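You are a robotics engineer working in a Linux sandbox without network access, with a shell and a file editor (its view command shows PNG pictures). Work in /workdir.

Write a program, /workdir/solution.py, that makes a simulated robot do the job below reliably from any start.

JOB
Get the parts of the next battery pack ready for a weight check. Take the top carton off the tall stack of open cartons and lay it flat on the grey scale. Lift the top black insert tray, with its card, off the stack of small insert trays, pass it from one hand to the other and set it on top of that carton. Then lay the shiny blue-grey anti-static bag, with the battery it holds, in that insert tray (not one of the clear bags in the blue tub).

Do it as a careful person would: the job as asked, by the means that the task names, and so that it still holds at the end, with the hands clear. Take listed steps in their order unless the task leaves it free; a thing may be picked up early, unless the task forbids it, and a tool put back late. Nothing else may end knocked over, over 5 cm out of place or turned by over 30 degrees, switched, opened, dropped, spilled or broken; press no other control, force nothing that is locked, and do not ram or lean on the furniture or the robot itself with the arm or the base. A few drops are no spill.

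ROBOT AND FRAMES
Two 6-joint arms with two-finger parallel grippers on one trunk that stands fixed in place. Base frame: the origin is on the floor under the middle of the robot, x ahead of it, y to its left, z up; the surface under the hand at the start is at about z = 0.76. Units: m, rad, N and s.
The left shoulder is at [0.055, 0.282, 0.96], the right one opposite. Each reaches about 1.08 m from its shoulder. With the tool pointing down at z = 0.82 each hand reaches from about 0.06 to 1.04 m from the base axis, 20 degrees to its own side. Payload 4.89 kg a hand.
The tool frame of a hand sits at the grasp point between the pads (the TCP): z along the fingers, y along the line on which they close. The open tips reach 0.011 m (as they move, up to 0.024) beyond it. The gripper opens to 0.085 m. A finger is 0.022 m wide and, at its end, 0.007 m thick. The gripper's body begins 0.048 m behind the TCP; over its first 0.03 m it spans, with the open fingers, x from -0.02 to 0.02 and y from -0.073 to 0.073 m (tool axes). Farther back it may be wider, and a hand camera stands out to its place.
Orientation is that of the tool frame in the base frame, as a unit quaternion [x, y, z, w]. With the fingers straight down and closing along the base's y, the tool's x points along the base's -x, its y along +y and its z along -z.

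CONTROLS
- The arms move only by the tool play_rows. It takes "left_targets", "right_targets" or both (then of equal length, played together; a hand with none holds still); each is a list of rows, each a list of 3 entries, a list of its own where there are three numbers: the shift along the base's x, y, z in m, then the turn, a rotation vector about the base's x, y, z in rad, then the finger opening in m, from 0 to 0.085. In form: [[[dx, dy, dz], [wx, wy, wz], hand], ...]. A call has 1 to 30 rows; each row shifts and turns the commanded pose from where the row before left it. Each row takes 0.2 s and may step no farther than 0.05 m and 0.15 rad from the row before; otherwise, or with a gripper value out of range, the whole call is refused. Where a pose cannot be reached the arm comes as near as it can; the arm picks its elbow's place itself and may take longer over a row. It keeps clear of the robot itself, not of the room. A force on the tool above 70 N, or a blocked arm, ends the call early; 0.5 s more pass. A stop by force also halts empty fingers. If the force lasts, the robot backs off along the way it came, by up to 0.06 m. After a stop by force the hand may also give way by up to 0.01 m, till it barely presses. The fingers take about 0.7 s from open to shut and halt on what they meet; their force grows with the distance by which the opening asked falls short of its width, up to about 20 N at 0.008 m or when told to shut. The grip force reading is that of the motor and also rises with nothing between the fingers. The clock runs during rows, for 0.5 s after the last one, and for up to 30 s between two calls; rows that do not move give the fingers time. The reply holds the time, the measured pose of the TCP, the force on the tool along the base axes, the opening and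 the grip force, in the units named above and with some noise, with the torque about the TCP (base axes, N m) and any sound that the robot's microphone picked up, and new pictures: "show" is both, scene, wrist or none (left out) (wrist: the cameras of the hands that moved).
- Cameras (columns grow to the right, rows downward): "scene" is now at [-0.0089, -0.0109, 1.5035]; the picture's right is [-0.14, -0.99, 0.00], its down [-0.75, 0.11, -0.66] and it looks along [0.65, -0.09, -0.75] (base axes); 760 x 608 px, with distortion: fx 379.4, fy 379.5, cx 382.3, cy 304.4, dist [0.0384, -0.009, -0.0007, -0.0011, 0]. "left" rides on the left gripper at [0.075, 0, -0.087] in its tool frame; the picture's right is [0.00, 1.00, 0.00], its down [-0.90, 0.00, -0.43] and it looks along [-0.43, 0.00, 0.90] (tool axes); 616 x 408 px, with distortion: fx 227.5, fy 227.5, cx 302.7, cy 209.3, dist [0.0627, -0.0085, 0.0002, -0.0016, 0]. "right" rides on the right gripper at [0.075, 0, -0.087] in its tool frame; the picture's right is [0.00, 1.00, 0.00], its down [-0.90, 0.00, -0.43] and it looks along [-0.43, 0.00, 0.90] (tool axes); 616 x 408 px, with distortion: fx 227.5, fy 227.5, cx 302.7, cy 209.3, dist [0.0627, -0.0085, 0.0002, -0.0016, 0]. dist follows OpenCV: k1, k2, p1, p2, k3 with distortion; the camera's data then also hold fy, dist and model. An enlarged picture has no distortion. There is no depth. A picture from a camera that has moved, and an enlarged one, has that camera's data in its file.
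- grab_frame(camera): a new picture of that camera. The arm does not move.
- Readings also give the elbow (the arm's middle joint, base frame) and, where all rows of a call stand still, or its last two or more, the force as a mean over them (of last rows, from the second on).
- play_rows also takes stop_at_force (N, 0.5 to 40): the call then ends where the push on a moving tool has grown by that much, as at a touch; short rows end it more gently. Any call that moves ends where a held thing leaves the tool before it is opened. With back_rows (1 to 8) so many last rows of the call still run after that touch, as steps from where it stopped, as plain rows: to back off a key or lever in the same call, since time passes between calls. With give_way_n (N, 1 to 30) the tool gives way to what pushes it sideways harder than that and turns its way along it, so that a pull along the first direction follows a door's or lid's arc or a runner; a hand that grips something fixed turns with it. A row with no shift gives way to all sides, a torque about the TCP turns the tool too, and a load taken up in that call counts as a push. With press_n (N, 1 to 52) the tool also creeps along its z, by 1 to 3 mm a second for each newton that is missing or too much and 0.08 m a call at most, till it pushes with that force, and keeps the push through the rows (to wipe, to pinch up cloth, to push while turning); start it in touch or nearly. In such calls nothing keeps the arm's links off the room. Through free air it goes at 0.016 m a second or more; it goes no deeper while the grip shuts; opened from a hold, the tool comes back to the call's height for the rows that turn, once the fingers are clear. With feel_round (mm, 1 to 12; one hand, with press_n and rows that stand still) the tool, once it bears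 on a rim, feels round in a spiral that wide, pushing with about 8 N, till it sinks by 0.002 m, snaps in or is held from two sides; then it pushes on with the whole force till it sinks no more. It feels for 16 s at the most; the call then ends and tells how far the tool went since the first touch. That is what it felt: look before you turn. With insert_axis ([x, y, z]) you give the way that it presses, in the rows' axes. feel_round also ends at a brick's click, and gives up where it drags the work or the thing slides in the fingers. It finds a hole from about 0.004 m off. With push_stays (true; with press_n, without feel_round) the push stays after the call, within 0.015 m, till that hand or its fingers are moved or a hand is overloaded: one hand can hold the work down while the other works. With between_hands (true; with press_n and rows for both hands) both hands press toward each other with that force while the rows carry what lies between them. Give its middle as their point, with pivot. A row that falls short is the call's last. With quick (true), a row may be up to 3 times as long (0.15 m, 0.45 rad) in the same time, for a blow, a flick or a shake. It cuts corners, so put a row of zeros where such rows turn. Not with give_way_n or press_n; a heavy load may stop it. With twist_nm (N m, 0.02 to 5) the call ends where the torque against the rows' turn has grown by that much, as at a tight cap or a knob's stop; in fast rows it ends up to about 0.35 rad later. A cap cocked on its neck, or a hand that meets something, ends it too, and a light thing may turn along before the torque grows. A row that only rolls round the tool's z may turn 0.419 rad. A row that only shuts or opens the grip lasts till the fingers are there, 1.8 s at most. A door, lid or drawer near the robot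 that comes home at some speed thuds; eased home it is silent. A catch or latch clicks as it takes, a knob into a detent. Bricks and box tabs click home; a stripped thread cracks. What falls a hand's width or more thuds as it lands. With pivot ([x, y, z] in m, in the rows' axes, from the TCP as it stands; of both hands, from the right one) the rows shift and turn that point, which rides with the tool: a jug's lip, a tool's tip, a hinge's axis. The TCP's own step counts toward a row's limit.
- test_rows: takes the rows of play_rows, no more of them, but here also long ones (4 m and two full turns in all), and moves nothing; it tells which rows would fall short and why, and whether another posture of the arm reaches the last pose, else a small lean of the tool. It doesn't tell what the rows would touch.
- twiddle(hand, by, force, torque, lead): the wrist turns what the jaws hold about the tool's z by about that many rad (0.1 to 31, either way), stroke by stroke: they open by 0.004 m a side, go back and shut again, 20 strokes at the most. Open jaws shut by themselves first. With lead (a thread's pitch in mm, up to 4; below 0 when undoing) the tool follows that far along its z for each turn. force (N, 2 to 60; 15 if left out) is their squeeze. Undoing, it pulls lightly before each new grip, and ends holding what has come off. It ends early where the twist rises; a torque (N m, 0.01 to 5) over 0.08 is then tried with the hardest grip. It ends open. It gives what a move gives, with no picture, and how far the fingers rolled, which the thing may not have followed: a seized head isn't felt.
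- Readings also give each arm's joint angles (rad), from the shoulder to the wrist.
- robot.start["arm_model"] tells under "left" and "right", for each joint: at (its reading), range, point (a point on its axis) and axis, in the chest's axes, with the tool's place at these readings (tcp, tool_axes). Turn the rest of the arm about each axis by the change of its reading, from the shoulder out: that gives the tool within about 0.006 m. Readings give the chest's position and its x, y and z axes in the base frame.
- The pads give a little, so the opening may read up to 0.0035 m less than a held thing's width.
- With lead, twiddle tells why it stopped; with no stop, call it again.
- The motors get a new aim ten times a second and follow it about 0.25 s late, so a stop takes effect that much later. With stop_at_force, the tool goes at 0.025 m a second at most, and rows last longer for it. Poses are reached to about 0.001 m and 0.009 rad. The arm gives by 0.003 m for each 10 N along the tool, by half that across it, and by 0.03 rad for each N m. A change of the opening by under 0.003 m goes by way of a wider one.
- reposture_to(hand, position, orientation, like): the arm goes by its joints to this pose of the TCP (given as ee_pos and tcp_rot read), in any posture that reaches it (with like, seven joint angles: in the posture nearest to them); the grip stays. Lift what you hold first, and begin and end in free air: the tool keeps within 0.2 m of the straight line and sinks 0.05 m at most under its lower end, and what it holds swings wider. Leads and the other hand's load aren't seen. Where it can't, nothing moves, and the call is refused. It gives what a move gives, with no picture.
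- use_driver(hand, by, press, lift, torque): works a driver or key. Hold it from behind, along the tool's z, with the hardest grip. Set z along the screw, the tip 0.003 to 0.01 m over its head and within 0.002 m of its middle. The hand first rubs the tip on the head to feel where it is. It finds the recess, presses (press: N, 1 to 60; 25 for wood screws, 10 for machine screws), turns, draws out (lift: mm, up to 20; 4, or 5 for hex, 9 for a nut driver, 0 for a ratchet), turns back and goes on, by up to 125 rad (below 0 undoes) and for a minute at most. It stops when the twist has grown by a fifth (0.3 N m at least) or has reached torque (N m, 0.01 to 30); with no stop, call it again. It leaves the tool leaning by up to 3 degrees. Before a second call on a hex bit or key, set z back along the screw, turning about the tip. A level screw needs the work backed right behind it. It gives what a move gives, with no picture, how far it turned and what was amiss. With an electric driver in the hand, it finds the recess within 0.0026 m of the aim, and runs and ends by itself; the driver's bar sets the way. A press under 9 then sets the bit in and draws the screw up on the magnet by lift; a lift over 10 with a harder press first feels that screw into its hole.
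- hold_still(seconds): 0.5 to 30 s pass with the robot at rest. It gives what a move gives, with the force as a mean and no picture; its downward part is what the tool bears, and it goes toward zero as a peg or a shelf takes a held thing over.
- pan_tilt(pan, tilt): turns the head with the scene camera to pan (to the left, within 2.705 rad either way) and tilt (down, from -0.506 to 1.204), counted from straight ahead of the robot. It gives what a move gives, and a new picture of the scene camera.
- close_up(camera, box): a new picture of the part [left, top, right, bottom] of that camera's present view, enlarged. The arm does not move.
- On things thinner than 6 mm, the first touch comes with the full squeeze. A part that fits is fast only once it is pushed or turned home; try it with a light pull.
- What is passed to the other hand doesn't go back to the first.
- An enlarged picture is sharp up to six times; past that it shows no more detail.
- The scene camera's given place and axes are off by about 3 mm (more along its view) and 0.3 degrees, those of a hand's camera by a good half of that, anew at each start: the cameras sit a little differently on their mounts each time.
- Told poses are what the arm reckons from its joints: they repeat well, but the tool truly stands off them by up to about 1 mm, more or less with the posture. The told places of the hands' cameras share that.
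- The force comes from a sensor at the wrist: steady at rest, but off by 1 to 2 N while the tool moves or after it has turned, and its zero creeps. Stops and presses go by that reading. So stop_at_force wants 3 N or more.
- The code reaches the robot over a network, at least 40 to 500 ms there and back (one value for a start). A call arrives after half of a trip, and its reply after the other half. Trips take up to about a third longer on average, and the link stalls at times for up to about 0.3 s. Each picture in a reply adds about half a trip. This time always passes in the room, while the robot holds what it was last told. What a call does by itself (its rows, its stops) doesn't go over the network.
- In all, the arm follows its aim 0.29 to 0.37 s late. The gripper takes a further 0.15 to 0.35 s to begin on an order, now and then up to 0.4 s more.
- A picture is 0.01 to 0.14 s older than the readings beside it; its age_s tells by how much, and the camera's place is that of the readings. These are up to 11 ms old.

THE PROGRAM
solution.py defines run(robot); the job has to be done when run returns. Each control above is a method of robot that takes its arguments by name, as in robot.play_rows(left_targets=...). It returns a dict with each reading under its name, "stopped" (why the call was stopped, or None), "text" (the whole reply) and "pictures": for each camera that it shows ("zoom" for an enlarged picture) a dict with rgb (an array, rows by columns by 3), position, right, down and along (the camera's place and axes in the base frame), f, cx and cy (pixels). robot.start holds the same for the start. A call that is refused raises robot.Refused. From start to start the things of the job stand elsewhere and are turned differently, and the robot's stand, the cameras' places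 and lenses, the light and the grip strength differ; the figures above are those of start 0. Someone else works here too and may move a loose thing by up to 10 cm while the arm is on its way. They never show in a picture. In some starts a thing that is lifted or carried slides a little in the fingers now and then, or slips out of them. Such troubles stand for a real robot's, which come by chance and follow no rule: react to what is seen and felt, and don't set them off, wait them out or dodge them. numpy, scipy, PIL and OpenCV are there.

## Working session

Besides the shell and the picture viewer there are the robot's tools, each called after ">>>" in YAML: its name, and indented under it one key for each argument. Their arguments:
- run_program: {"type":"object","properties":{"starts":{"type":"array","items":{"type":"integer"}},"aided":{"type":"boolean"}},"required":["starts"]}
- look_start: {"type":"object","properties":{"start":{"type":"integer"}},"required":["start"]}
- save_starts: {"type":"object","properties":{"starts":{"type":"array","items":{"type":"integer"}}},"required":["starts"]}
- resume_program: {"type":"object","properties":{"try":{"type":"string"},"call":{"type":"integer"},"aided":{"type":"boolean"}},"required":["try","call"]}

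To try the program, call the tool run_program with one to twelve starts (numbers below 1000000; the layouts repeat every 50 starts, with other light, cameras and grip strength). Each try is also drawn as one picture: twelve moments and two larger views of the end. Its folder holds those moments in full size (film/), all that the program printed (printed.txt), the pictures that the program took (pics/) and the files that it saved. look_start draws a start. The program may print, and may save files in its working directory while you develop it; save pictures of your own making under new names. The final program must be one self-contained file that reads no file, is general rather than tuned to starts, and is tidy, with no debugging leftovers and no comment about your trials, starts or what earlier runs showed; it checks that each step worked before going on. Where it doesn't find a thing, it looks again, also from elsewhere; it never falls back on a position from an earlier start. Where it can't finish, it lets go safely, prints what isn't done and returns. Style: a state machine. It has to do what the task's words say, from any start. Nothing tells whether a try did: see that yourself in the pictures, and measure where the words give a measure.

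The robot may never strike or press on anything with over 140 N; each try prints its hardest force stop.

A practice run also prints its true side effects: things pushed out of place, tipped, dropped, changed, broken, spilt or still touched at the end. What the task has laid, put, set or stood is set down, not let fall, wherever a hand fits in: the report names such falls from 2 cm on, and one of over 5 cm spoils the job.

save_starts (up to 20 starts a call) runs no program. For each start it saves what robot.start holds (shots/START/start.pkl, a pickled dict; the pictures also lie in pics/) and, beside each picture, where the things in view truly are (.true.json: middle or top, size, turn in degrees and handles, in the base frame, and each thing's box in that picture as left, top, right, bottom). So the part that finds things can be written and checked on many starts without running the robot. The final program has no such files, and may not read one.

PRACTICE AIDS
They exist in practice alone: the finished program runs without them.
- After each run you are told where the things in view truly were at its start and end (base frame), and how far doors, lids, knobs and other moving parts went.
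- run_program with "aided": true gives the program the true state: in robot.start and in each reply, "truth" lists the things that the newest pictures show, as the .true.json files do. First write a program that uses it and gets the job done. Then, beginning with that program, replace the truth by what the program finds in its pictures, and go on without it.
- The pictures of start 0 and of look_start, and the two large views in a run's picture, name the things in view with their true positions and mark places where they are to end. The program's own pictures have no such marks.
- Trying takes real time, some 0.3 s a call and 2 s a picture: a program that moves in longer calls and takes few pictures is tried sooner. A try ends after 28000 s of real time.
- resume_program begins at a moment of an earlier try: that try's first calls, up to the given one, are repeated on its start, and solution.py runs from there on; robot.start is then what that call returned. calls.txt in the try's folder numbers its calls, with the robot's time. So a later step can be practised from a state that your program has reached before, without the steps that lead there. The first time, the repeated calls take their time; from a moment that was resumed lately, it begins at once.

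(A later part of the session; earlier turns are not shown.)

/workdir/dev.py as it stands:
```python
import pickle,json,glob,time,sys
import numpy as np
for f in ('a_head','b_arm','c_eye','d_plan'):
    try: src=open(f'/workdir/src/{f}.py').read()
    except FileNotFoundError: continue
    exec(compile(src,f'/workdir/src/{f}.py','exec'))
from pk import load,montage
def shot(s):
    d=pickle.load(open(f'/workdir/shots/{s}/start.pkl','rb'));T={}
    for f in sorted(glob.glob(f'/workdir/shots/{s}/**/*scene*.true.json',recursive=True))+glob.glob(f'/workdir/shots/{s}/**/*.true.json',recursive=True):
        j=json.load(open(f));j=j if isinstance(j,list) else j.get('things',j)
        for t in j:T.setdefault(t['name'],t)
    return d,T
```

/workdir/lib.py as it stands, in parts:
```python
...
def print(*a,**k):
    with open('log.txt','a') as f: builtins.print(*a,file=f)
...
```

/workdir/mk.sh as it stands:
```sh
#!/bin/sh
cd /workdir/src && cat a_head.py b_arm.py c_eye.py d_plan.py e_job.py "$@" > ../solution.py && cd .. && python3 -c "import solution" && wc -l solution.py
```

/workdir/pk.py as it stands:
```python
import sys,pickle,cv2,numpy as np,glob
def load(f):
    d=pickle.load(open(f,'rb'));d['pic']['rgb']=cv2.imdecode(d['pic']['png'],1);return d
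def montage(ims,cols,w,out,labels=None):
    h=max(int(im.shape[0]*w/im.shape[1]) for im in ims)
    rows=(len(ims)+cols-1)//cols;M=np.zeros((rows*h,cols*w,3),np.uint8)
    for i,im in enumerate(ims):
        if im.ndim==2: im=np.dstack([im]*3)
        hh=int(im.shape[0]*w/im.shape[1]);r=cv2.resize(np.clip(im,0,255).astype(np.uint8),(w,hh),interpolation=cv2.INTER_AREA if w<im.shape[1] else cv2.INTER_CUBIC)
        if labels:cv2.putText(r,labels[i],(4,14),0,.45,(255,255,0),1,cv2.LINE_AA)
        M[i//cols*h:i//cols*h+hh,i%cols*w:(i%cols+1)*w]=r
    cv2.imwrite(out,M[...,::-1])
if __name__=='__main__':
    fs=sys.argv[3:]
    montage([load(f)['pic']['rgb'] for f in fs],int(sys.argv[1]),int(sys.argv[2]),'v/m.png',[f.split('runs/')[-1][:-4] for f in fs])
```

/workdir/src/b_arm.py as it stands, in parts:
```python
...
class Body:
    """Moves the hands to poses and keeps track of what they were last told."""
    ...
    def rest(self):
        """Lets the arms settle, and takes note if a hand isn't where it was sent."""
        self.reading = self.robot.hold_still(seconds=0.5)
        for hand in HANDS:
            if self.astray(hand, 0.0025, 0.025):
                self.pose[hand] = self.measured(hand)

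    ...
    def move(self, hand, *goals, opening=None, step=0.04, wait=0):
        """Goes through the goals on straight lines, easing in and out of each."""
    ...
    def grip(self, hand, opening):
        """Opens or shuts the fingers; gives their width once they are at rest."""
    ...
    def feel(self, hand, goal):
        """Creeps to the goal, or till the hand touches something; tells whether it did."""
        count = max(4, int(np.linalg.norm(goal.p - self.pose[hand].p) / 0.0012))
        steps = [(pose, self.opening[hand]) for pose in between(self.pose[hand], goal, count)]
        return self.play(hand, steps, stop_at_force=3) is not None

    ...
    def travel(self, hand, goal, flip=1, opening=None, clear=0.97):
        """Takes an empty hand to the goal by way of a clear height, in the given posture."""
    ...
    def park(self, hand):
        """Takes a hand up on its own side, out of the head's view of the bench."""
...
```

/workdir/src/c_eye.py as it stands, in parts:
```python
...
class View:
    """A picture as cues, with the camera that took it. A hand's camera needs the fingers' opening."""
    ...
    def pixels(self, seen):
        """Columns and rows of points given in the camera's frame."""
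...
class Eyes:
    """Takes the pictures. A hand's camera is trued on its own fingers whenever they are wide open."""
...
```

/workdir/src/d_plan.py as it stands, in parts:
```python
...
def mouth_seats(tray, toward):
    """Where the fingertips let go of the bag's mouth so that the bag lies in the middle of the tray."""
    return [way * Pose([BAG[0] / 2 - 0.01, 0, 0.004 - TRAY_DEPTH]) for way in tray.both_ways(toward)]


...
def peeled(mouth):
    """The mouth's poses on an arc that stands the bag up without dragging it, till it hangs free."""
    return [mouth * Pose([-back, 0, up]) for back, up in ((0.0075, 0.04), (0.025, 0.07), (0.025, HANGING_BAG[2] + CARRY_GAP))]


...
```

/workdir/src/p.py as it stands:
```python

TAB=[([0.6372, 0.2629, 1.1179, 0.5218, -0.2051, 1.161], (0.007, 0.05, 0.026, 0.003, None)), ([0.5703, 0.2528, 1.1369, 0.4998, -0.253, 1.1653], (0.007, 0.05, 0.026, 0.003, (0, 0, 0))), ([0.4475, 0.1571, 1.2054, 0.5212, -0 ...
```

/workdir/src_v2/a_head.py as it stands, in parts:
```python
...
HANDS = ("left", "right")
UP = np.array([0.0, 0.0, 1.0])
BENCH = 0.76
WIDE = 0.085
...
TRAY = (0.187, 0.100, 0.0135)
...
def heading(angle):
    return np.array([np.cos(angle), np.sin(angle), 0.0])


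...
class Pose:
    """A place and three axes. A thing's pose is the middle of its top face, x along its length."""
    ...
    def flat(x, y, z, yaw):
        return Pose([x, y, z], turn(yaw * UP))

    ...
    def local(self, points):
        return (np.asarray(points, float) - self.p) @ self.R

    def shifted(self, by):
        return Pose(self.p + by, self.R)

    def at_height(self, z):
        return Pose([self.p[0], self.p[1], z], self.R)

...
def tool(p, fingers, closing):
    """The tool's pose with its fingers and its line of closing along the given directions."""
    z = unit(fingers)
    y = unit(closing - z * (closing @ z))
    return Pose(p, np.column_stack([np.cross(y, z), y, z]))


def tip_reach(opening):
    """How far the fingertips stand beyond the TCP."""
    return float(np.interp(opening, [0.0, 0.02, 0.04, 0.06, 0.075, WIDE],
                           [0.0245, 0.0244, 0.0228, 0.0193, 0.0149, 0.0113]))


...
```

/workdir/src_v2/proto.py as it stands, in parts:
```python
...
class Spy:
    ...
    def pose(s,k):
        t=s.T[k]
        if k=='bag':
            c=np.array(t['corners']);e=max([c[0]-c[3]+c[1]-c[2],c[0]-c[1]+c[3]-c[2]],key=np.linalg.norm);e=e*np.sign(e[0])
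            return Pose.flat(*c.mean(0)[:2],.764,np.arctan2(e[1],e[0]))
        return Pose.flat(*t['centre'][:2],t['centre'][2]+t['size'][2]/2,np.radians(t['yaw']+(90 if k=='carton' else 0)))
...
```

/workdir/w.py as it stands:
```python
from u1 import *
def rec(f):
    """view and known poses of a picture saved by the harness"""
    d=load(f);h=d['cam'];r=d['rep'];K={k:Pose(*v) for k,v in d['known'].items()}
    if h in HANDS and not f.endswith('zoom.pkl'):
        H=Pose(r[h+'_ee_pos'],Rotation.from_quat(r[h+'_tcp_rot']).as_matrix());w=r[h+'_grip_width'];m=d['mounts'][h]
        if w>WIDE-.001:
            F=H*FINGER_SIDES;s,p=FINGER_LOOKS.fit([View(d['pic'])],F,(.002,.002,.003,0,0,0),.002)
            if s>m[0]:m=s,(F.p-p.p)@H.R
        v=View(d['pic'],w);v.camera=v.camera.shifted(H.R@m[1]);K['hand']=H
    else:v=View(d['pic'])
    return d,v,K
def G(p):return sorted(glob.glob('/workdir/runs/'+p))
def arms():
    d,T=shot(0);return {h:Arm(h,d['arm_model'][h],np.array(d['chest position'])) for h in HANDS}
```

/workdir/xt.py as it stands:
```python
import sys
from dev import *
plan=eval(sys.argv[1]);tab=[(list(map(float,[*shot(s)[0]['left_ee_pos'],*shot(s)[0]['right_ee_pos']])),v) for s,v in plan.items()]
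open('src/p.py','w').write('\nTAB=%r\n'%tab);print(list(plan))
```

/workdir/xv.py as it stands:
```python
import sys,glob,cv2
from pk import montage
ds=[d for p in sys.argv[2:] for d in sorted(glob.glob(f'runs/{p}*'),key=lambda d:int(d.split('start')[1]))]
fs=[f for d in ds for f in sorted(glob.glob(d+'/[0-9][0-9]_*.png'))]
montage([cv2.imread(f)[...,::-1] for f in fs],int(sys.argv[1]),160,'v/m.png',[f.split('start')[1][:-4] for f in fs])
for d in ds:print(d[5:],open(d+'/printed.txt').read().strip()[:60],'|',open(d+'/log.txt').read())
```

```bash
cd /workdir && cat > u12.py <<'E'
from w import *
for t in G('030*')[:8]:
    print(t[14:])
    for f in sorted(glob.glob(t+'/*_bag_right.pkl')):
        r=load(f)['rep'];print('  ',f.split('/')[-1],r['right_wrist_force'],r['right_ft_torque'],[ (k,v) for k,v in r.items() if 'mean' in k and 'right' in k])
E
python3 u12.py | head -50; grep -h "TRUE bag" runs/01[5-9]*/log.txt | head -20
```

```text
030_start17
   25_find_bag_right.pkl [1.0, -0.2, -1.7] [0.03, 0.28, -0.02] [('right_mean force', [1.15, -0.25, -1.74])]
   26_take_bag_right.pkl [1.1, -0.9, -1.8] [0.14, 0.29, -0.02] [('right_mean force', [1.27, -0.37, -1.68])]
   27_lay_bag_right.pkl [0.2, 0.3, -1.4] [-0.03, 0.09, 0.02] [('right_mean force', [0.17, -0.03, -1.48])]
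   28_check_bag_right.pkl [0.1, -0.1, -0.8] [0.02, 0.06, -0.01] [('right_mean force', [0.26, -0.19, -0.74])]
030_start18
   25_find_bag_right.pkl [4.9, 1.0, -2.2] [-0.05, 0.65, -0.01] [('right_mean force', [4.9, 1.04, -2.2])]
   26_take_bag_right.pkl [4.9, 1.4, -2.3] [-0.1, 0.66, -0.02] [('right_mean force', [5.13, 1.22, -2.16])]
   28_find_bag_right.pkl [0.5, 0.3, 0.2] [-0.04, 0.07, 0.0] [('right_mean force', [0.59, 0.31, 0.18])]
   29_take_bag_right.pkl [-0.2, -0.1, 0.0] [0.01, -0.02, 0.0] [('right_mean force', [-0.16, -0.09, 0.01])]
   30_lay_bag_right.pkl [4.1, 1.1, -2.5] [-0.06, 0.58, 0.01] [('right_mean force', [4.18, 1.07, -2.37])]
   31_check_bag_right.pkl [4.2, 1.0, -1.5] [-0.05, 0.58, 0.0] [('right_mean force', [4.18, 0.9, -1.49])]
030_start19
   26_find_bag_right.pkl [4.2, -1.1, 2.8] [0.13, 0.41, 0.03] [('right_mean force', [4.28, -1.16, 2.68])]
   27_take_bag_right.pkl [3.8, -1.3, 2.7] [0.18, 0.35, 0.03] [('right_mean force', [3.81, -1.26, 2.74])]
   28_lay_bag_right.pkl [-1.1, 0.7, -1.6] [-0.11, -0.08, -0.02] [('right_mean force', [-1.08, 0.79, -1.7])]
   29_check_bag_right.pkl [-1.2, 0.7, -1.1] [-0.1, -0.12, -0.01] [('right_mean force', [-1.28, 0.8, -1.04])]
030_start23
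   25_find_bag_right.pkl [1.9, 0.2, -2.7] [-0.06, 0.29, -0.08] [('right_mean force', [1.96, -0.1, -2.67])]
   26_take_bag_right.pkl [2.1, -0.1, -2.7] [-0.02, 0.34, -0.09] [('right_mean force', [1.97, 0.05, -2.62])]
   28_find_bag_right.pkl [-0.3, 0.2, 0.3] [-0.03, -0.06, 0.0] [('right_mean force', [-0.21, 0.34, 0.07])]
   29_take_bag_right.pkl [0.0, 0.4, 0.2] [-0.05, -0.01, 0.0] [('right_mean force', [-0.17, 0.34, 0.04])]
   30_lay_bag_right.pkl [-0.1, -0.1, -0.7] [0.02, 0.01, -0.01] [('right_mean force', [-0.05, -0.2, -0.87])]
   31_check_bag_right.pkl [-0.1, 0.0, 0.0] [0.0, -0.02, -0.01] [('right_mean force', [-0.24, -0.11, -0.09])]
030_start24
   25_find_bag_right.pkl [-1.7, -0.2, 2.6] [0.02, -0.22, -0.04] [('right_mean force', [-1.73, -0.17, 2.57])]
   26_take_bag_right.pkl [-2.0, 0.1, 2.6] [-0.02, -0.29, -0.04] [('right_mean force', [-1.86, 0.01, 2.48])]
   28_find_bag_right.pkl [0.3, 0.1, -0.3] [-0.03, 0.05, -0.01] [('right_mean force', [0.26, 0.07, -0.26])]
   29_take_bag_right.pkl [0.3, -0.1, -0.4] [-0.01, 0.05, 0.01] [('right_mean force', [0.42, -0.2, -0.38])]
   30_lay_bag_right.pkl [-1.3, -0.4, 1.7] [0.07, -0.15, -0.02] [('right_mean force', [-1.14, -0.18, 1.7])]
   31_check_bag_right.pkl [-1.7, -0.1, 2.6] [0.0, -0.21, -0.02] [('right_mean force', [-1.56, 0.05, 2.68])]
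030_start25
   25_find_bag_right.pkl [2.8, 0.3, 0.2] [-0.02, 0.39, -0.01] [('right_mean force', [2.85, 0.25, 0.17])]
   26_take_bag_right.pkl [2.8, 0.6, 0.0] [-0.06, 0.39, -0.01] [('right_mean force', [2.73, 0.5, 0.11])]
   27_lay_bag_right.pkl [0.8, -0.1, -1.3] [0.02, 0.14, 0.01] [('right_mean force', [0.77, -0.03, -1.21])]
   28_check_bag_right.pkl [0.2, -0.7, 0.1] [0.12, 0.03, 0.0] [('right_mean force', [0.22, -0.69, -0.04])]
030_start27
   26_find_bag_right.pkl [3.6, 0.8, -1.7] [-0.1, 0.6, 0.15] [('right_mean force', [3.41, 0.63, -1.24])]
   27_take_bag_right.pkl [3.6, 0.5, -1.6] [-0.05, 0.59, 0.13] [('right_mean force', [3.53, 0.5, -1.53])]
   28_lay_bag_right.pkl [0.4, -0.5, -0.2] [0.09, 0.08, 0.01] [('right_mean force', [0.19, -0.29, -0.31])]
   29_check_bag_right.pkl [0.0, 0.4, 0.0] [-0.04, 0.0, 0.0] [('right_mean force', [-0.03, 0.27, 0.23])]
030_start62
   26_find_bag_right.pkl [3.4, 1.2, 0.6] [-0.15, 0.45, -0.02] [('right_mean force', [3.45, 1.33, 0.47])]
   27_take_bag_right.pkl [3.3, 1.2, 0.3] [-0.14, 0.43, 0.01] [('right_mean force', [3.32, 1.25, 0.28])]
   29_find_bag_right.pkl [0.2, -0.2, 0.4] [0.04, 0.02, -0.02] [('right_mean force', [0.05, 0.05, 0.49])]
   30_take_bag_right.pkl [0.1, -0.1, 0.4] [0.03, 0.01, -0.01] [('right_mean force', [0.12, -0.13, 0.2])]
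   31_lay_bag_right.pkl [1.4, 1.0, -0.4] [-0.1, 0.19, 0.01] [('right_mean force', [1.54, 0.98, -0.55])]
   32_check_bag_right.pkl [1.3, 0.4, -0.1] [-0.04, 0.15, 0.0] [('right_mean force', [1.32, 0.86, 0.18])]
```

```bash
cd /workdir && cat > src/x9.py <<'E'

def run(robot):
    key=np.array([*robot.start['left_ee_pos'],*robot.start['right_ee_pos']]);spot,w,w2,lift,arc=min(TAB,key=lambda e:np.linalg.norm(e[0]-key))[1]
    b=Body(robot);e=Eyes(b);H='right';out=open('log.txt','w');n=[0];print(spot,w,w2,lift,arc)
    def log(*a):print(*a,file=out,flush=True,end=' ')
    def bag(rep):
        t=[t for t in rep['truth'] if 'static' in t['name']][0];c=np.array(t['corners']);c=c[np.argsort(c[:,0])]
        x=c[:2].mean(0)-c[2:].mean(0)
        return Pose.flat(*c[:2].mean(0)[:2],BENCH,np.arctan2(x[1],x[0])),t
    def save(rep,tag):
        n[0]+=1;cv2.imwrite('%02d_%s.png'%(n[0],tag),rep['pictures']['zoom']['rgb'][...,::-1]);return rep
    def pic(tag,dv=0):
        b.rest();return save(robot.close_up(camera=H,box=[193,114+dv,413,334+dv]),tag)
    def head(tag,p):
        b.rest();u,v=map(int,hv.pixels(hv.camera.local(p)));return save(robot.close_up(camera='scene',box=[u-45,v-36,u+45,v+36]),tag)
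    for h in HANDS:b.park(h)
    rep=robot.pan_tilt(pan=-.1,tilt=.85);hv=View(rep['pictures']['scene'])
    g,t=bag(rep);grip=tool(tip_reach(0.)*UP,-UP,heading(-np.pi/2))
    tray=Pose.flat(t['centre'][0]+.038,t['centre'][1]-.145,BENCH+TRAY[2],np.radians(-97.7))
    rnd=np.random.default_rng(int(key[0]*1e4));m=g*Pose([-spot+rnd.normal()*.0012,rnd.normal()*.0015,0]);G=m*grip
    b.travel(H,G.shifted(.015*UP),opening=w,clear=.9);b.rest();b.feel(H,G.shifted(-.008*UP))
    if w2:
        b.grip(H,w2);b.move(H,b.pose[H].shifted(lift*UP))
    log('w',b.grip(H,0.))
    b.move(H,G.shifted(.012*UP),step=.006);b.move(H,*(p*grip for p in peeled(m)),step=.012)
    s=mouth_seats(tray,tray.R[:,0])[0];top=s*Pose([-arc[0][0],0,.125])
    b.move(H,b.pose[H].at_height((top*grip).p[2]),top*grip,step=.018);pic('up');q,t=bag(head('hang',top.p-.04*UP))
    c=top.local(np.array(t['corners']));log('HANG mid',(top.local(t['centre'])*1000).round(),'x',(c[:,0].min()*1000).round(),(c[:,0].max()*1000).round(),'y',(c[:,1].min()*1000).round(),(c[:,1].max()*1000).round(),t['size'])
    way=[s*Pose([-a,0,u]) for a,u in arc]
    b.move(H,*(p*grip for p in way[:-1]),step=.012);head('half',s.p+.02*UP)
    b.move(H,*(p*grip for p in way[-1:]+[s]),step=.012);b.grip(H,.04);b.move(H,(s*grip).shifted(.05*UP),step=.012)
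    V=(s*Pose([-.03,0,.13])*grip);b.move(H,V,opening=WIDE);q,t=bag(pic('end',-30))
    c=tray.local(np.array(t['corners']));log('END mid',(tray.local(t['centre'])[:2]*1000).round(),'y',(c[:,1].min()*1000).round(),(c[:,1].max()*1000).round(),'top',t['top_z'])
    for h in HANDS:b.park(h)
    robot.pan_tilt(pan=2.5,tilt=-.4)
E
python3 xt.py "{s:(.007,.05,.026,.003,[(.025,.07),(.0075,.04)]) for s in (11,13,14,16,20,21,28,29)}" && ./mk.sh p.py x9.py
```

```text
[11, 13, 14, 16, 20, 21, 28, 29]
1484 solution.py
```

>>> run_program:
  starts: [11,13,14,16,20,21,28,29]
  aided: true

```text
start 11: the program crashed; ended at 41 s after 18 calls; force stops 0; side effects: bag is still touched; picture: runs/038_start11/film.png
truly, at the start (base frame, m): battery carton middle [0.76, 0.252, 0.954], turned -90.0 degrees; check scale middle [0.399, -0.069, 0.769], turned -136.0 degrees; insert tray middle [0.877, -0.157, 0.807], turned -94.0 degrees; front filled anti-static bag middle [0.716, -0.019, 0.764]; insert top [0.877, -0.155, 0.803], turned -94.0 degrees; battery carton middle [0.79, 0.275, 0.934], turned -88.0 degrees; battery carton middle [0.785, 0.259, 0.913], turned -90.0 degrees; battery carton middle [0.788, 0.271, 0.893], turned -97.0 degrees; battery carton middle [0.792, 0.275, 0.872], turned -101.0 degrees
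truly, at the end (base frame, m): battery carton middle [0.76, 0.252, 0.954], turned -90.0 degrees; check scale middle [0.399, -0.069, 0.769], turned -136.0 degrees; insert tray middle [0.877, -0.157, 0.807], turned -94.0 degrees; front filled anti-static bag middle [0.751, -0.158, 0.863]; insert top [0.877, -0.155, 0.803], turned -94.0 degrees; insert tray middle [0.753, -0.164, 0.767], turned -97.0 degrees; adhesive strip middle [0.741, -0.192, 0.762], its own corners [[0.714, -0.176, 0.762], [0.712, -0.206, 0.762], [0.768, -0.208, 0.762], [0.77, -0.178, 0.762]], 100% lying open; warranty card middle [0.757, -0.158, 0.763], its own corners [[0.783, -0.117, 0.763], [0.72, -0.126, 0.763], [0.73, -0.198, 0.763], [0.793, -0.189, 0.763]], 100% lying open; adhesive strip middle [0.762, -0.138, 0.762], its own corners [[0.732, -0.128, 0.762], [0.737, -0.158, 0.762], [0.792, -0.148, 0.762], [0.787, -0.118, 0.762]], 100% lying open; insert tray middle [0.876, -0.158, 0.794], turned -95.0 degrees; warranty card middle [0.885, -0.152, 0.803], its own corners [[0.919, -0.117, 0.803], [0.855, -0.114, 0.803], [0.851, -0.186, 0.803], [0.915, -0.189, 0.803]], 100% lying open; adhesive strip middle [0.869, -0.105, 0.803], its own corners [[0.84, -0.091, 0.803], [0.842, -0.121, 0.803], [0.897, -0.118, 0.803], [0.895, -0.088, 0.803]], 100% lying open; insert tray middle [0.874, -0.158, 0.78], turned -94.0 degrees; insert tray middle [0.873, -0.16, 0.767], turned -95.0 degrees; short battery middle [0.799, -0.404, 0.821], turned -126.0 degrees; short battery middle [0.801, -0.405, 0.816], turned -126.0 degrees
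0.007 0.05 0.026 0.003 [(0.025, 0.07), (0.0075, 0.04)]
Traceback (most recent call last):
  File "solution.py", line 1477, in run
    c=top.local(np.array(t['corners']));log('HANG mid',(top.local(t['centre'])*1000).round(),'x',(c[:,0].min()*1000).round(),(c[:,0].max()*1000).round(),'y',(c[:,1].min()*1000).round(),(c[:,1].max()*1000).round(),t['size'])
                                                                                                                                                                                                                     ~^^^^^^^^
KeyError: 'size'

start 13: the program crashed; ended at 40 s after 19 calls; force stops 0; side effects: bagged battery was pushed out of place; bag is still touched; picture: runs/038_start13/film.png
truly, at the start (base frame, m): battery carton middle [0.76, 0.302, 0.954], turned -90.0 degrees; check scale middle [0.58, -0.235, 0.769], turned 176.0 degrees; insert tray middle [0.877, -0.107, 0.807], turned -94.0 degrees; front filled anti-static bag middle [0.716, 0.031, 0.764]; insert top [0.877, -0.105, 0.803], turned -94.0 degrees; battery carton middle [0.79, 0.325, 0.934], turned -88.0 degrees; battery carton middle [0.785, 0.309, 0.913], turned -90.0 degrees; battery carton middle [0.788, 0.32, 0.893], turned -97.0 degrees; battery carton middle [0.792, 0.324, 0.872], turned -101.0 degrees; tuck tongue middle [0.884, 0.302, 0.95], turned to 75.4 degrees (shut -20.0, open 90.0); battery carton middle [0.788, 0.33, 0.852], turned -105.0 degrees; tuck tongue middle [0.914, 0.329, 0.928], turned to 78.8 degrees (shut -20.0, open 90.0); battery carton middle [0.814, 0.337, 0.831], turned -106.0 degrees; dust flap middle [0.879, 0.252, 0.853], turned to 79.0 degrees (shut 0.0, open 150.0); battery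 carton middle [0.811, 0.339, 0.811], turned -105.0 degrees; battery carton middle [0.8, 0.334, 0.791], turned -104.0 degrees
truly, at the end (base frame, m): battery carton middle [0.76, 0.302, 0.954], turned -90.0 degrees; check scale middle [0.58, -0.235, 0.769], turned 176.0 degrees; insert tray middle [0.877, -0.107, 0.807], turned -94.0 degrees; front filled anti-static bag middle [0.75, -0.105, 0.865]; insert top [0.877, -0.105, 0.803], turned -94.0 degrees; insert tray middle [0.753, -0.115, 0.767], turned -98.0 degrees; adhesive strip middle [0.741, -0.142, 0.762], its own corners [[0.714, -0.126, 0.762], [0.712, -0.156, 0.762], [0.768, -0.158, 0.762], [0.769, -0.128, 0.762]], 100% lying open; warranty card middle [0.756, -0.108, 0.763], its own corners [[0.783, -0.068, 0.763], [0.72, -0.076, 0.763], [0.73, -0.148, 0.763], [0.793, -0.139, 0.763]], 100% lying open; adhesive strip middle [0.762, -0.088, 0.762], its own corners [[0.732, -0.078, 0.762], [0.737, -0.108, 0.762], [0.792, -0.098, 0.762], [0.787, -0.069, 0.762]], 100% lying open; insert tray middle [0.876, -0.108, 0.794], turned -95.0 degrees; warranty card middle [0.885, -0.102, 0.803], its own corners [[0.919, -0.067, 0.803], [0.855, -0.064, 0.803], [0.851, -0.136, 0.803], [0.915, -0.139, 0.803]], 100% lying open; adhesive strip middle [0.868, -0.055, 0.803], its own corners [[0.84, -0.042, 0.803], [0.842, -0.072, 0.803], [0.897, -0.068, 0.803], [0.895, -0.038, 0.803]], 100% lying open; insert tray middle [0.873, -0.108, 0.78], turned -94.0 degrees; insert tray middle [0.872, -0.11, 0.767], turned -95.0 degrees; short battery middle [0.799, -0.354, 0.821], turned -126.0 degrees; short battery middle [0.801, -0.355, 0.816], turned -126.0 degrees
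truly, parts that move: tuck tongue turns from -20 (shut) to 90 (open) degrees: 75.4 at the start, 75.4 to 75.4 on the way, 75.4 at the end; tuck tongue turns from -20 (shut) to 90 (open) degrees: 78.8 at the start, 78.8 to 78.8 on the way, 78.8 at the end; dust flap turns from 0 (shut) to 150 (open) degrees: 79 at the start, 79 to 79 on the way, 79 at the end; check scale tare button slides from 0 (shut) to 2 (open) mm: -0 at the start, -0 to -0 on the way, -0 at the end
0.007 0.05 0.026 0.003 [(0.025, 0.07), (0.0075, 0.04)]
Traceback (most recent call last):
  File "solution.py", line 1477, in run
    c=top.local(np.array(t['corners']));log('HANG mid',(top.local(t['centre'])*1000).round(),'x',(c[:,0].min()*1000).round(),(c[:,0].max()*1000).round(),'y',(c[:,1].min()*1000).round(),(c[:,1].max()*1000).round(),t['size'])
                                                                                                                                                                                                                     ~^^^^^^^^
KeyError: 'size'

start 14: the program crashed; ended at 43 s after 19 calls; force stops 0; side effects: bagged battery tipped; bag is still touched; picture: runs/038_start14/film.png
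truly, at the start (base frame, m): battery carton middle [0.81, 0.252, 0.954], turned -90.0 degrees; check scale middle [0.571, -0.236, 0.769], turned 49.0 degrees; insert tray middle [0.927, -0.157, 0.807], turned -94.0 degrees; front filled anti-static bag middle [0.766, -0.019, 0.764]; insert top [0.927, -0.155, 0.803], turned -94.0 degrees; battery carton middle [0.84, 0.275, 0.934], turned -88.0 degrees; battery carton middle [0.835, 0.259, 0.913], turned -90.0 degrees; battery carton middle [0.838, 0.27, 0.893], turned -97.0 degrees; battery carton middle [0.842, 0.274, 0.872], turned -101.0 degrees; battery carton middle [0.837, 0.28, 0.852], turned -105.0 degrees; tuck tongue middle [0.934, 0.252, 0.95], turned to 75.4 degrees (shut -20.0, open 90.0); check scale tare button middle [0.652, -0.238, 0.779], slid to -0.0 (shut 0.0, open 0.002); battery carton middle [0.864, 0.287, 0.831], turned -106.0 degrees; battery carton middle [0.861, 0.289, 0.811], turned -105.0 degrees; battery carton middle [0.85, 0.284, 0.791], turned -104.0 degrees; tuck tongue middle [0.964, 0.279, 0.928], turned to 78.8 degrees (shut -20.0, open 90.0)
truly, at the end (base frame, m): battery carton middle [0.81, 0.252, 0.954], turned -90.0 degrees; check scale middle [0.571, -0.236, 0.769], turned 49.0 degrees; insert tray middle [0.927, -0.157, 0.807], turned -94.0 degrees; front filled anti-static bag middle [0.805, -0.164, 0.855]; insert top [0.927, -0.155, 0.803], turned -94.0 degrees; phone battery middle [0.805, -0.161, 0.841], turned -97.0 degrees; insert tray middle [0.803, -0.165, 0.767], turned -98.0 degrees; adhesive strip middle [0.791, -0.192, 0.762], its own corners [[0.764, -0.176, 0.762], [0.762, -0.206, 0.762], [0.818, -0.208, 0.762], [0.819, -0.178, 0.762]], 100% lying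 open; warranty card middle [0.806, -0.158, 0.763], its own corners [[0.833, -0.118, 0.763], [0.77, -0.126, 0.763], [0.78, -0.198, 0.763], [0.843, -0.189, 0.763]], 100% lying open; adhesive strip middle [0.812, -0.138, 0.762], its own corners [[0.782, -0.128, 0.762], [0.787, -0.158, 0.762], [0.842, -0.148, 0.762], [0.837, -0.119, 0.762]], 100% lying open; insert tray middle [0.926, -0.158, 0.794], turned -95.0 degrees; warranty card middle [0.935, -0.152, 0.803], its own corners [[0.969, -0.117, 0.803], [0.905, -0.114, 0.803], [0.901, -0.186, 0.803], [0.965, -0.189, 0.803]], 100% lying open; adhesive strip middle [0.918, -0.105, 0.803], its own corners [[0.89, -0.092, 0.803], [0.892, -0.122, 0.803], [0.947, -0.118, 0.803], [0.945, -0.088, 0.803]], 100% lying open; insert tray middle [0.923, -0.158, 0.78], turned -94.0 degrees; insert tray middle [0.922, -0.16, 0.767], turned -95.0 degrees; check scale tare button middle [0.652, -0.238, 0.779], slid to -0.0 (shut 0.0, open 0.002)
truly, parts that move: tuck tongue turns from -20 (shut) to 90 (open) degrees: 75.4 at the start, 75.4 to 75.4 on the way, 75.4 at the end; check scale tare button slides from 0 (shut) to 2 (open) mm: -0 at the start, -0 to -0 on the way, -0 at the end; tuck tongue turns from -20 (shut) to 90 (open) degrees: 78.8 at the start, 78.8 to 78.8 on the way, 78.8 at the end
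0.007 0.05 0.026 0.003 [(0.025, 0.07), (0.0075, 0.04)]
Traceback (most recent call last):
  File "solution.py", line 1477, in run
    c=top.local(np.array(t['corners']));log('HANG mid',(top.local(t['centre'])*1000).round(),'x',(c[:,0].min()*1000).round(),(c[:,0].max()*1000).round(),'y',(c[:,1].min()*1000).round(),(c[:,1].max()*1000).round(),t['size'])
                                                                                                                                                                                                                     ~^^^^^^^^
KeyError: 'size'

start 16: the program crashed; ended at 46 s after 19 calls; force stops 0; side effects: bag is still touched; picture: runs/038_start16/film.png
truly, at the start (base frame, m): battery carton middle [0.76, 0.252, 0.954], turned -90.0 degrees; check scale middle [0.493, -0.317, 0.769], turned 1.0 degrees; insert tray middle [0.877, -0.157, 0.807], turned -94.0 degrees; front filled anti-static bag middle [0.716, -0.019, 0.764]; insert top [0.877, -0.155, 0.803], turned -94.0 degrees; battery carton middle [0.79, 0.275, 0.934], turned -88.0 degrees
truly, at the end (base frame, m): battery carton middle [0.76, 0.252, 0.954], turned -90.0 degrees; check scale middle [0.493, -0.317, 0.769], turned 1.0 degrees; insert tray middle [0.877, -0.157, 0.807], turned -94.0 degrees; front filled anti-static bag middle [0.75, -0.158, 0.863]; insert top [0.877, -0.155, 0.803], turned -94.0 degrees; insert tray middle [0.753, -0.165, 0.767], turned -98.0 degrees; adhesive strip middle [0.741, -0.192, 0.762], its own corners [[0.714, -0.176, 0.762], [0.712, -0.206, 0.762], [0.768, -0.208, 0.762], [0.769, -0.178, 0.762]], 100% lying open; warranty card middle [0.756, -0.158, 0.763], its own corners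 [[0.783, -0.118, 0.763], [0.72, -0.126, 0.763], [0.73, -0.198, 0.763], [0.793, -0.189, 0.763]], 100% lying open; adhesive strip middle [0.762, -0.138, 0.762], its own corners [[0.732, -0.128, 0.762], [0.737, -0.158, 0.762], [0.792, -0.148, 0.762], [0.787, -0.119, 0.762]], 100% lying open; insert tray middle [0.876, -0.158, 0.794], turned -95.0 degrees; warranty card middle [0.885, -0.152, 0.803], its own corners [[0.919, -0.117, 0.803], [0.855, -0.114, 0.803], [0.851, -0.186, 0.803], [0.915, -0.189, 0.803]], 100% lying open; adhesive strip middle [0.868, -0.105, 0.803], its own corners [[0.84, -0.092, 0.803], [0.842, -0.122, 0.803], [0.897, -0.118, 0.803], [0.895, -0.088, 0.803]], 100% lying open; insert tray middle [0.873, -0.158, 0.78], turned -94.0 degrees; insert tray middle [0.872, -0.16, 0.767], turned -95.0 degrees; short battery middle [0.799, -0.404, 0.821], turned -126.0 degrees; short battery middle [0.801, -0.405, 0.816], turned -126.0 degrees
truly, parts that move: dust flap turns from 0 (shut) to 150 (open) degrees: 79 at the start, 79 to 79 on the way, 79 at the end; dust flap turns from 0 (shut) to 150 (open) degrees: 79 at the start, 79 to 79 on the way, 79 at the end; dust flap turns from 0 (shut) to 150 (open) degrees: 84.4 at the start, 84.4 to 84.4 on the way, 84.4 at the end
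0.007 0.05 0.026 0.003 [(0.025, 0.07), (0.0075, 0.04)]
Traceback (most recent call last):
  File "solution.py", line 1477, in run
    c=top.local(np.array(t['corners']));log('HANG mid',(top.local(t['centre'])*1000).round(),'x',(c[:,0].min()*1000).round(),(c[:,0].max()*1000).round(),'y',(c[:,1].min()*1000).round(),(c[:,1].max()*1000).round(),t['size'])
                                                                                                                                                                                                                     ~^^^^^^^^
KeyError: 'size'

start 20: the program crashed; ended at 49 s after 19 calls; force stops 0; side effects: bagged battery tipped; bag is still touched; picture: runs/038_start20/film.png
truly, at the start (base frame, m): battery carton middle [0.81, 0.302, 0.954], turned -90.0 degrees; check scale middle [0.636, -0.35, 0.769], turned 90.0 degrees; insert tray middle [0.927, -0.107, 0.807], turned -94.0 degrees; front filled anti-static bag middle [0.766, 0.031, 0.764]; insert top [0.927, -0.105, 0.803], turned -94.0 degrees; battery carton middle [0.84, 0.325, 0.934], turned -88.0 degrees; battery carton middle [0.835, 0.309, 0.913], turned -90.0 degrees; battery carton middle [0.838, 0.321, 0.893], turned -97.0 degrees
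truly, at the end (base frame, m): battery carton middle [0.81, 0.302, 0.954], turned -90.0 degrees; check scale middle [0.636, -0.35, 0.769], turned 90.0 degrees; insert tray middle [0.927, -0.107, 0.807], turned -94.0 degrees; front filled anti-static bag middle [0.809, -0.113, 0.859]; insert top [0.927, -0.105, 0.803], turned -94.0 degrees; phone battery middle [0.81, -0.109, 0.845], turned -111.0 degrees; insert tray middle [0.803, -0.114, 0.767], turned -97.0 degrees; adhesive strip middle [0.791, -0.142, 0.762], its own corners [[0.764, -0.126, 0.762], [0.762, -0.156, 0.762], [0.818, -0.158, 0.762], [0.82, -0.128, 0.762]], 100% lying open; warranty card middle [0.807, -0.108, 0.763], its own corners [[0.833, -0.067, 0.763], [0.77, -0.076, 0.763], [0.78, -0.148, 0.763], [0.843, -0.139, 0.763]], 100% lying open; adhesive strip middle [0.812, -0.088, 0.762], its own corners [[0.782, -0.078, 0.762], [0.787, -0.108, 0.762], [0.842, -0.098, 0.762], [0.837, -0.068, 0.762]], 100% lying open; insert tray middle [0.926, -0.108, 0.794], turned -95.0 degrees; warranty card middle [0.935, -0.102, 0.803], its own corners [[0.969, -0.067, 0.803], [0.905, -0.064, 0.803], [0.901, -0.136, 0.803], [0.965, -0.139, 0.803]], 100% lying open; adhesive strip middle [0.919, -0.055, 0.803], its own corners [[0.89, -0.041, 0.803], [0.892, -0.071, 0.803], [0.947, -0.068, 0.803], [0.945, -0.038, 0.803]], 100% lying open; insert tray middle [0.924, -0.108, 0.78], turned -94.0 degrees; insert tray middle [0.923, -0.11, 0.767], turned -95.0 degrees; check scale tare button middle [0.699, -0.299, 0.779], slid to -0.0 (shut 0.0, open 0.002)
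truly, parts that move: check scale tare button slides from 0 (shut) to 2 (open) mm: -0 at the start, -0 to -0 on the way, -0 at the end
0.007 0.05 0.026 0.003 [(0.025, 0.07), (0.0075, 0.04)]
Traceback (most recent call last):
  File "solution.py", line 1477, in run
    c=top.local(np.array(t['corners']));log('HANG mid',(top.local(t['centre'])*1000).round(),'x',(c[:,0].min()*1000).round(),(c[:,0].max()*1000).round(),'y',(c[:,1].min()*1000).round(),(c[:,1].max()*1000).round(),t['size'])
                                                                                                                                                                                                                     ~^^^^^^^^
KeyError: 'size'

start 21: the program crashed; ended at 47 s after 19 calls; force stops 0; side effects: bag is still touched; picture: runs/038_start21/film.png
truly, at the start (base frame, m): battery carton middle [0.76, 0.202, 0.954], turned -90.0 degrees; check scale middle [0.383, -0.404, 0.769], turned 105.0 degrees; insert tray middle [0.877, -0.207, 0.807], turned -94.0 degrees; front filled anti-static bag middle [0.716, -0.069, 0.764]; insert top [0.877, -0.205, 0.803], turned -94.0 degrees; check scale tare button middle [0.429, -0.338, 0.779], slid to -0.0 (shut 0.0, open 0.002); adhesive strip middle [0.741, -0.242, 0.762], its own corners [[0.713, -0.226, 0.762], [0.712, -0.256, 0.762], [0.768, -0.258, 0.762], [0.769, -0.228, 0.762]], 100% lying open; insert tray middle [0.753, -0.215, 0.767], turned -98.0 degrees; phone battery middle [0.762, -0.489, 0.821], turned 142.0 degrees; phone battery middle [0.79, -0.47, 0.825], turned -134.0 degrees; warranty card middle [0.756, -0.208, 0.763], its own corners [[0.783, -0.168, 0.763], [0.72, -0.176, 0.763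], [0.73, -0.248, 0.763], [0.793, -0.239, 0.763]], 100% lying open; short battery middle [0.798, -0.454, 0.821], turned -126.0 degrees; phone battery middle [0.763, -0.49, 0.816], turned 145.0 degrees; short battery middle [0.801, -0.455, 0.816], turned -126.0 degrees; phone battery middle [0.763, -0.491, 0.812], turned 146.0 degrees; short battery middle [0.795, -0.453, 0.807], turned -120.0 degrees
truly, at the end (base frame, m): battery carton middle [0.76, 0.202, 0.954], turned -90.0 degrees; check scale middle [0.383, -0.404, 0.769], turned 105.0 degrees; insert tray middle [0.877, -0.207, 0.807], turned -94.0 degrees; front filled anti-static bag middle [0.763, -0.207, 0.866]; insert top [0.877, -0.205, 0.803], turned -94.0 degrees; insert tray middle [0.753, -0.215, 0.767], turned -98.0 degrees; adhesive strip middle [0.741, -0.242, 0.762], its own corners [[0.713, -0.226, 0.762], [0.712, -0.256, 0.762], [0.768, -0.258, 0.762], [0.769, -0.228, 0.762]], 100% lying open; warranty card middle [0.756, -0.208, 0.763], its own corners [[0.783, -0.168, 0.763], [0.72, -0.176, 0.763], [0.73, -0.248, 0.763], [0.793, -0.239, 0.763]], 100% lying open; adhesive strip middle [0.762, -0.188, 0.762], its own corners [[0.732, -0.178, 0.762], [0.737, -0.208, 0.762], [0.792, -0.198, 0.762], [0.787, -0.169, 0.762]], 100% lying open; insert tray middle [0.876, -0.208, 0.794], turned -95.0 degrees; warranty card middle [0.885, -0.202, 0.803], its own corners [[0.919, -0.167, 0.803], [0.855, -0.164, 0.803], [0.851, -0.236, 0.803], [0.915, -0.239, 0.803]], 100% lying open; adhesive strip middle [0.868, -0.155, 0.803], its own corners [[0.84, -0.142, 0.803], [0.842, -0.172, 0.803], [0.897, -0.168, 0.803], [0.895, -0.138, 0.803]], 100% lying open; insert tray middle [0.873, -0.208, 0.78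], turned -94.0 degrees; insert tray middle [0.872, -0.21, 0.767], turned -95.0 degrees; short battery middle [0.798, -0.454, 0.821], turned -126.0 degrees; short battery middle [0.801, -0.455, 0.816], turned -126.0 degrees
truly, parts that move: check scale tare button slides from 0 (shut) to 2 (open) mm: -0 at the start, -0 to -0 on the way, -0 at the end; dust flap turns from 0 (shut) to 150 (open) degrees: 79 at the start, 79 to 79 on the way, 79 at the end; dust flap turns from 0 (shut) to 150 (open) degrees: 75.8 at the start, 75.8 to 75.8 on the way, 75.8 at the end; dust flap turns from 0 (shut) to 150 (open) degrees: 79.5 at the start, 79.5 to 79.5 on the way, 79.5 at the end
0.007 0.05 0.026 0.003 [(0.025, 0.07), (0.0075, 0.04)]
Traceback (most recent call last):
  File "solution.py", line 1477, in run
    c=top.local(np.array(t['corners']));log('HANG mid',(top.local(t['centre'])*1000).round(),'x',(c[:,0].min()*1000).round(),(c[:,0].max()*1000).round(),'y',(c[:,1].min()*1000).round(),(c[:,1].max()*1000).round(),t['size'])
                                                                                                                                                                                                                     ~^^^^^^^^
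KeyError: 'size'

start 28: the program crashed; ended at 40 s after 18 calls; force stops 0; side effects: bagged battery tipped; bag is still touched; picture: runs/038_start28/film.png
truly, at the start (base frame, m): battery carton middle [0.76, 0.252, 0.954], turned -90.0 degrees; check scale middle [0.512, -0.237, 0.769], turned -21.0 degrees; insert tray middle [0.877, -0.157, 0.807], turned -94.0 degrees; front filled anti-static bag middle [0.716, -0.019, 0.764]; insert top [0.877, -0.155, 0.803], turned -94.0 degrees; check scale tare button middle [0.538, -0.314, 0.779], slid to -0.0 (shut 0.0, open 0.002); phone battery middle [0.762, -0.439, 0.821], turned 142.0 degrees; phone battery middle [0.79, -0.42, 0.825], turned -134.0 degrees; short battery middle [0.799, -0.404, 0.821], turned -126.0 degrees; phone battery middle [0.763, -0.44, 0.816], turned 145.0 degrees; phone battery middle [0.763, -0.441, 0.812], turned 146.0 degrees; short battery middle [0.801, -0.405, 0.816], turned -126.0 degrees; phone battery middle [0.76, -0.443, 0.807], turned 150.0 degrees; adhesive strip middle [0.741, -0.192, 0.762], its own corners [[0.714, -0.176, 0.762], [0.712, -0.206, 0.762], [0.768, -0.208, 0.762], [0.769, -0.178, 0.762]], 100% lying open; short battery middle [0.795, -0.403, 0.807], turned -120.0 degrees; short battery middle [0.803, -0.406, 0.812], turned -125.0 degrees
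truly, at the end (base frame, m): battery carton middle [0.76, 0.252, 0.954], turned -90.0 degrees; check scale middle [0.512, -0.237, 0.769], turned -21.0 degrees; insert tray middle [0.877, -0.157, 0.807], turned -94.0 degrees; front filled anti-static bag middle [0.755, -0.161, 0.863]; insert top [0.877, -0.155, 0.803], turned -94.0 degrees; phone battery middle [0.757, -0.156, 0.849], turned -102.0 degrees; insert tray middle [0.753, -0.165, 0.767], turned -98.0 degrees; adhesive strip middle [0.741, -0.192, 0.762], its own corners [[0.714, -0.176, 0.762], [0.712, -0.206, 0.762], [0.768, -0.208, 0.762], [0.769, -0.178, 0.762]], 100% lying open; warranty card middle [0.756, -0.158, 0.763], its own corners [[0.783, -0.118, 0.763], [0.72, -0.126, 0.763], [0.73, -0.198, 0.763], [0.793, -0.189, 0.763]], 100% lying open; adhesive strip middle [0.762, -0.138, 0.762], its own corners [[0.732, -0.128, 0.762], [0.737, -0.158, 0.762], [0.792, -0.148, 0.762], [0.787, -0.119, 0.762]], 100% lying open; insert tray middle [0.876, -0.158, 0.794], turned -95.0 degrees; warranty card middle [0.885, -0.152, 0.803], its own corners [[0.919, -0.117, 0.803], [0.855, -0.114, 0.803], [0.851, -0.186, 0.803], [0.915, -0.189, 0.803]], 100% lying open; adhesive strip middle [0.868, -0.105, 0.803], its own corners [[0.84, -0.092, 0.803], [0.842, -0.122, 0.803], [0.897, -0.118, 0.803], [0.895, -0.088, 0.803]], 100% lying open; insert tray middle [0.873, -0.158, 0.78], turned -94.0 degrees; insert tray middle [0.872, -0.16, 0.767], turned -95.0 degrees; short battery middle [0.799, -0.404, 0.821], turned -126.0 degrees
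truly, parts that move: check scale tare button slides from 0 (shut) to 2 (open) mm: -0 at the start, -0 to -0 on the way, -0 at the end; dust flap turns from 0 (shut) to 150 (open) degrees: 79 at the start, 79 to 79 on the way, 79 at the end; dust flap turns from 0 (shut) to 150 (open) degrees: 79 at the start, 79 to 79 on the way, 79 at the end; dust flap turns from 0 (shut) to 150 (open) degrees: 75.8 at the start, 75.8 to 75.8 on the way, 75.8 at the end; dust flap turns from 0 (shut) to 150 (open) degrees: 77.2 at the start, 77.2 to 77.2 on the way, 77.2 at the end
0.007 0.05 0.026 0.003 [(0.025, 0.07), (0.0075, 0.04)]
Traceback (most recent call last):
  File "solution.py", line 1477, in run
    c=top.local(np.array(t['corners']));log('HANG mid',(top.local(t['centre'])*1000).round(),'x',(c[:,0].min()*1000).round(),(c[:,0].max()*1000).round(),'y',(c[:,1].min()*1000).round(),(c[:,1].max()*1000).round(),t['size'])
                                                                                                                                                                                                                     ~^^^^^^^^
KeyError: 'size'

start 29: the program crashed; ended at 42 s after 18 calls; force stops 0; side effects: bag is still touched; picture: runs/038_start29/film.png
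truly, at the start (base frame, m): battery carton middle [0.76, 0.252, 0.954], turned -90.0 degrees; check scale middle [0.541, -0.329, 0.769], turned 5.0 degrees; insert tray middle [0.877, -0.157, 0.807], turned -94.0 degrees; front filled anti-static bag middle [0.716, -0.019, 0.764]; insert top [0.877, -0.155, 0.803], turned -94.0 degrees; check scale tare button middle [0.598, -0.386, 0.779], slid to -0.0 (shut 0.0, open 0.002); battery carton middle [0.79, 0.275, 0.934], turned -88.0 degrees
truly, at the end (base frame, m): battery carton middle [0.76, 0.252, 0.954], turned -90.0 degrees; check scale middle [0.541, -0.329, 0.769], turned 5.0 degrees; insert tray middle [0.877, -0.157, 0.807], turned -94.0 degrees; front filled anti-static bag middle [0.753, -0.159, 0.863]; insert top [0.877, -0.155, 0.803], turned -94.0 degrees; insert tray middle [0.753, -0.165, 0.767], turned -98.0 degrees; adhesive strip middle [0.741, -0.192, 0.762], its own corners [[0.714, -0.176, 0.762], [0.712, -0.206, 0.762], [0.768, -0.208, 0.762], [0.769, -0.178, 0.762]], 100% lying open; warranty card middle [0.756, -0.158, 0.763], its own corners [[0.783, -0.118, 0.763], [0.72, -0.126, 0.763], [0.73, -0.198, 0.763], [0.793, -0.189, 0.763]], 100% lying open; adhesive strip middle [0.762, -0.138, 0.762], its own corners [[0.732, -0.128, 0.762], [0.737, -0.158, 0.762], [0.792, -0.148, 0.762], [0.787, -0.119, 0.762]], 100% lying open; insert tray middle [0.876, -0.158, 0.794], turned -95.0 degrees; warranty card middle [0.885, -0.152, 0.803], its own corners [[0.919, -0.117, 0.803], [0.855, -0.114, 0.803], [0.851, -0.186, 0.803], [0.915, -0.189, 0.803]], 100% lying open; adhesive strip middle [0.868, -0.105, 0.803], its own corners [[0.84, -0.092, 0.803], [0.842, -0.122, 0.803], [0.897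, -0.118, 0.803], [0.895, -0.088, 0.803]], 100% lying open; insert tray middle [0.873, -0.158, 0.78], turned -94.0 degrees; insert tray middle [0.872, -0.16, 0.767], turned -95.0 degrees; short battery middle [0.799, -0.404, 0.821], turned -126.0 degrees; short battery middle [0.801, -0.405, 0.816], turned -126.0 degrees
truly, parts that move: check scale tare button slides from 0 (shut) to 2 (open) mm: -0 at the start, -0 to -0 on the way, -0 at the end; dust flap turns from 0 (shut) to 150 (open) degrees: 79 at the start, 79 to 79 on the way, 79 at the end; dust flap turns from 0 (shut) to 150 (open) degrees: 79.5 at the start, 79.5 to 79.5 on the way, 79.5 at the end
0.007 0.05 0.026 0.003 [(0.025, 0.07), (0.0075, 0.04)]
Traceback (most recent call last):
  File "solution.py", line 1477, in run
    c=top.local(np.array(t['corners']));log('HANG mid',(top.local(t['centre'])*1000).round(),'x',(c[:,0].min()*1000).round(),(c[:,0].max()*1000).round(),'y',(c[:,1].min()*1000).round(),(c[:,1].max()*1000).round(),t['size'])
                                                                                                                                                                                                                     ~^^^^^^^^
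KeyError: 'size'
```

```bash
cd /workdir && sed -i 's/int(sys.argv\[1\]),160/int(sys.argv[1]),1280\/\/int(sys.argv[1])/' xv.py && python3 xv.py 4 038 >/dev/null
```

```text
(no output)
```

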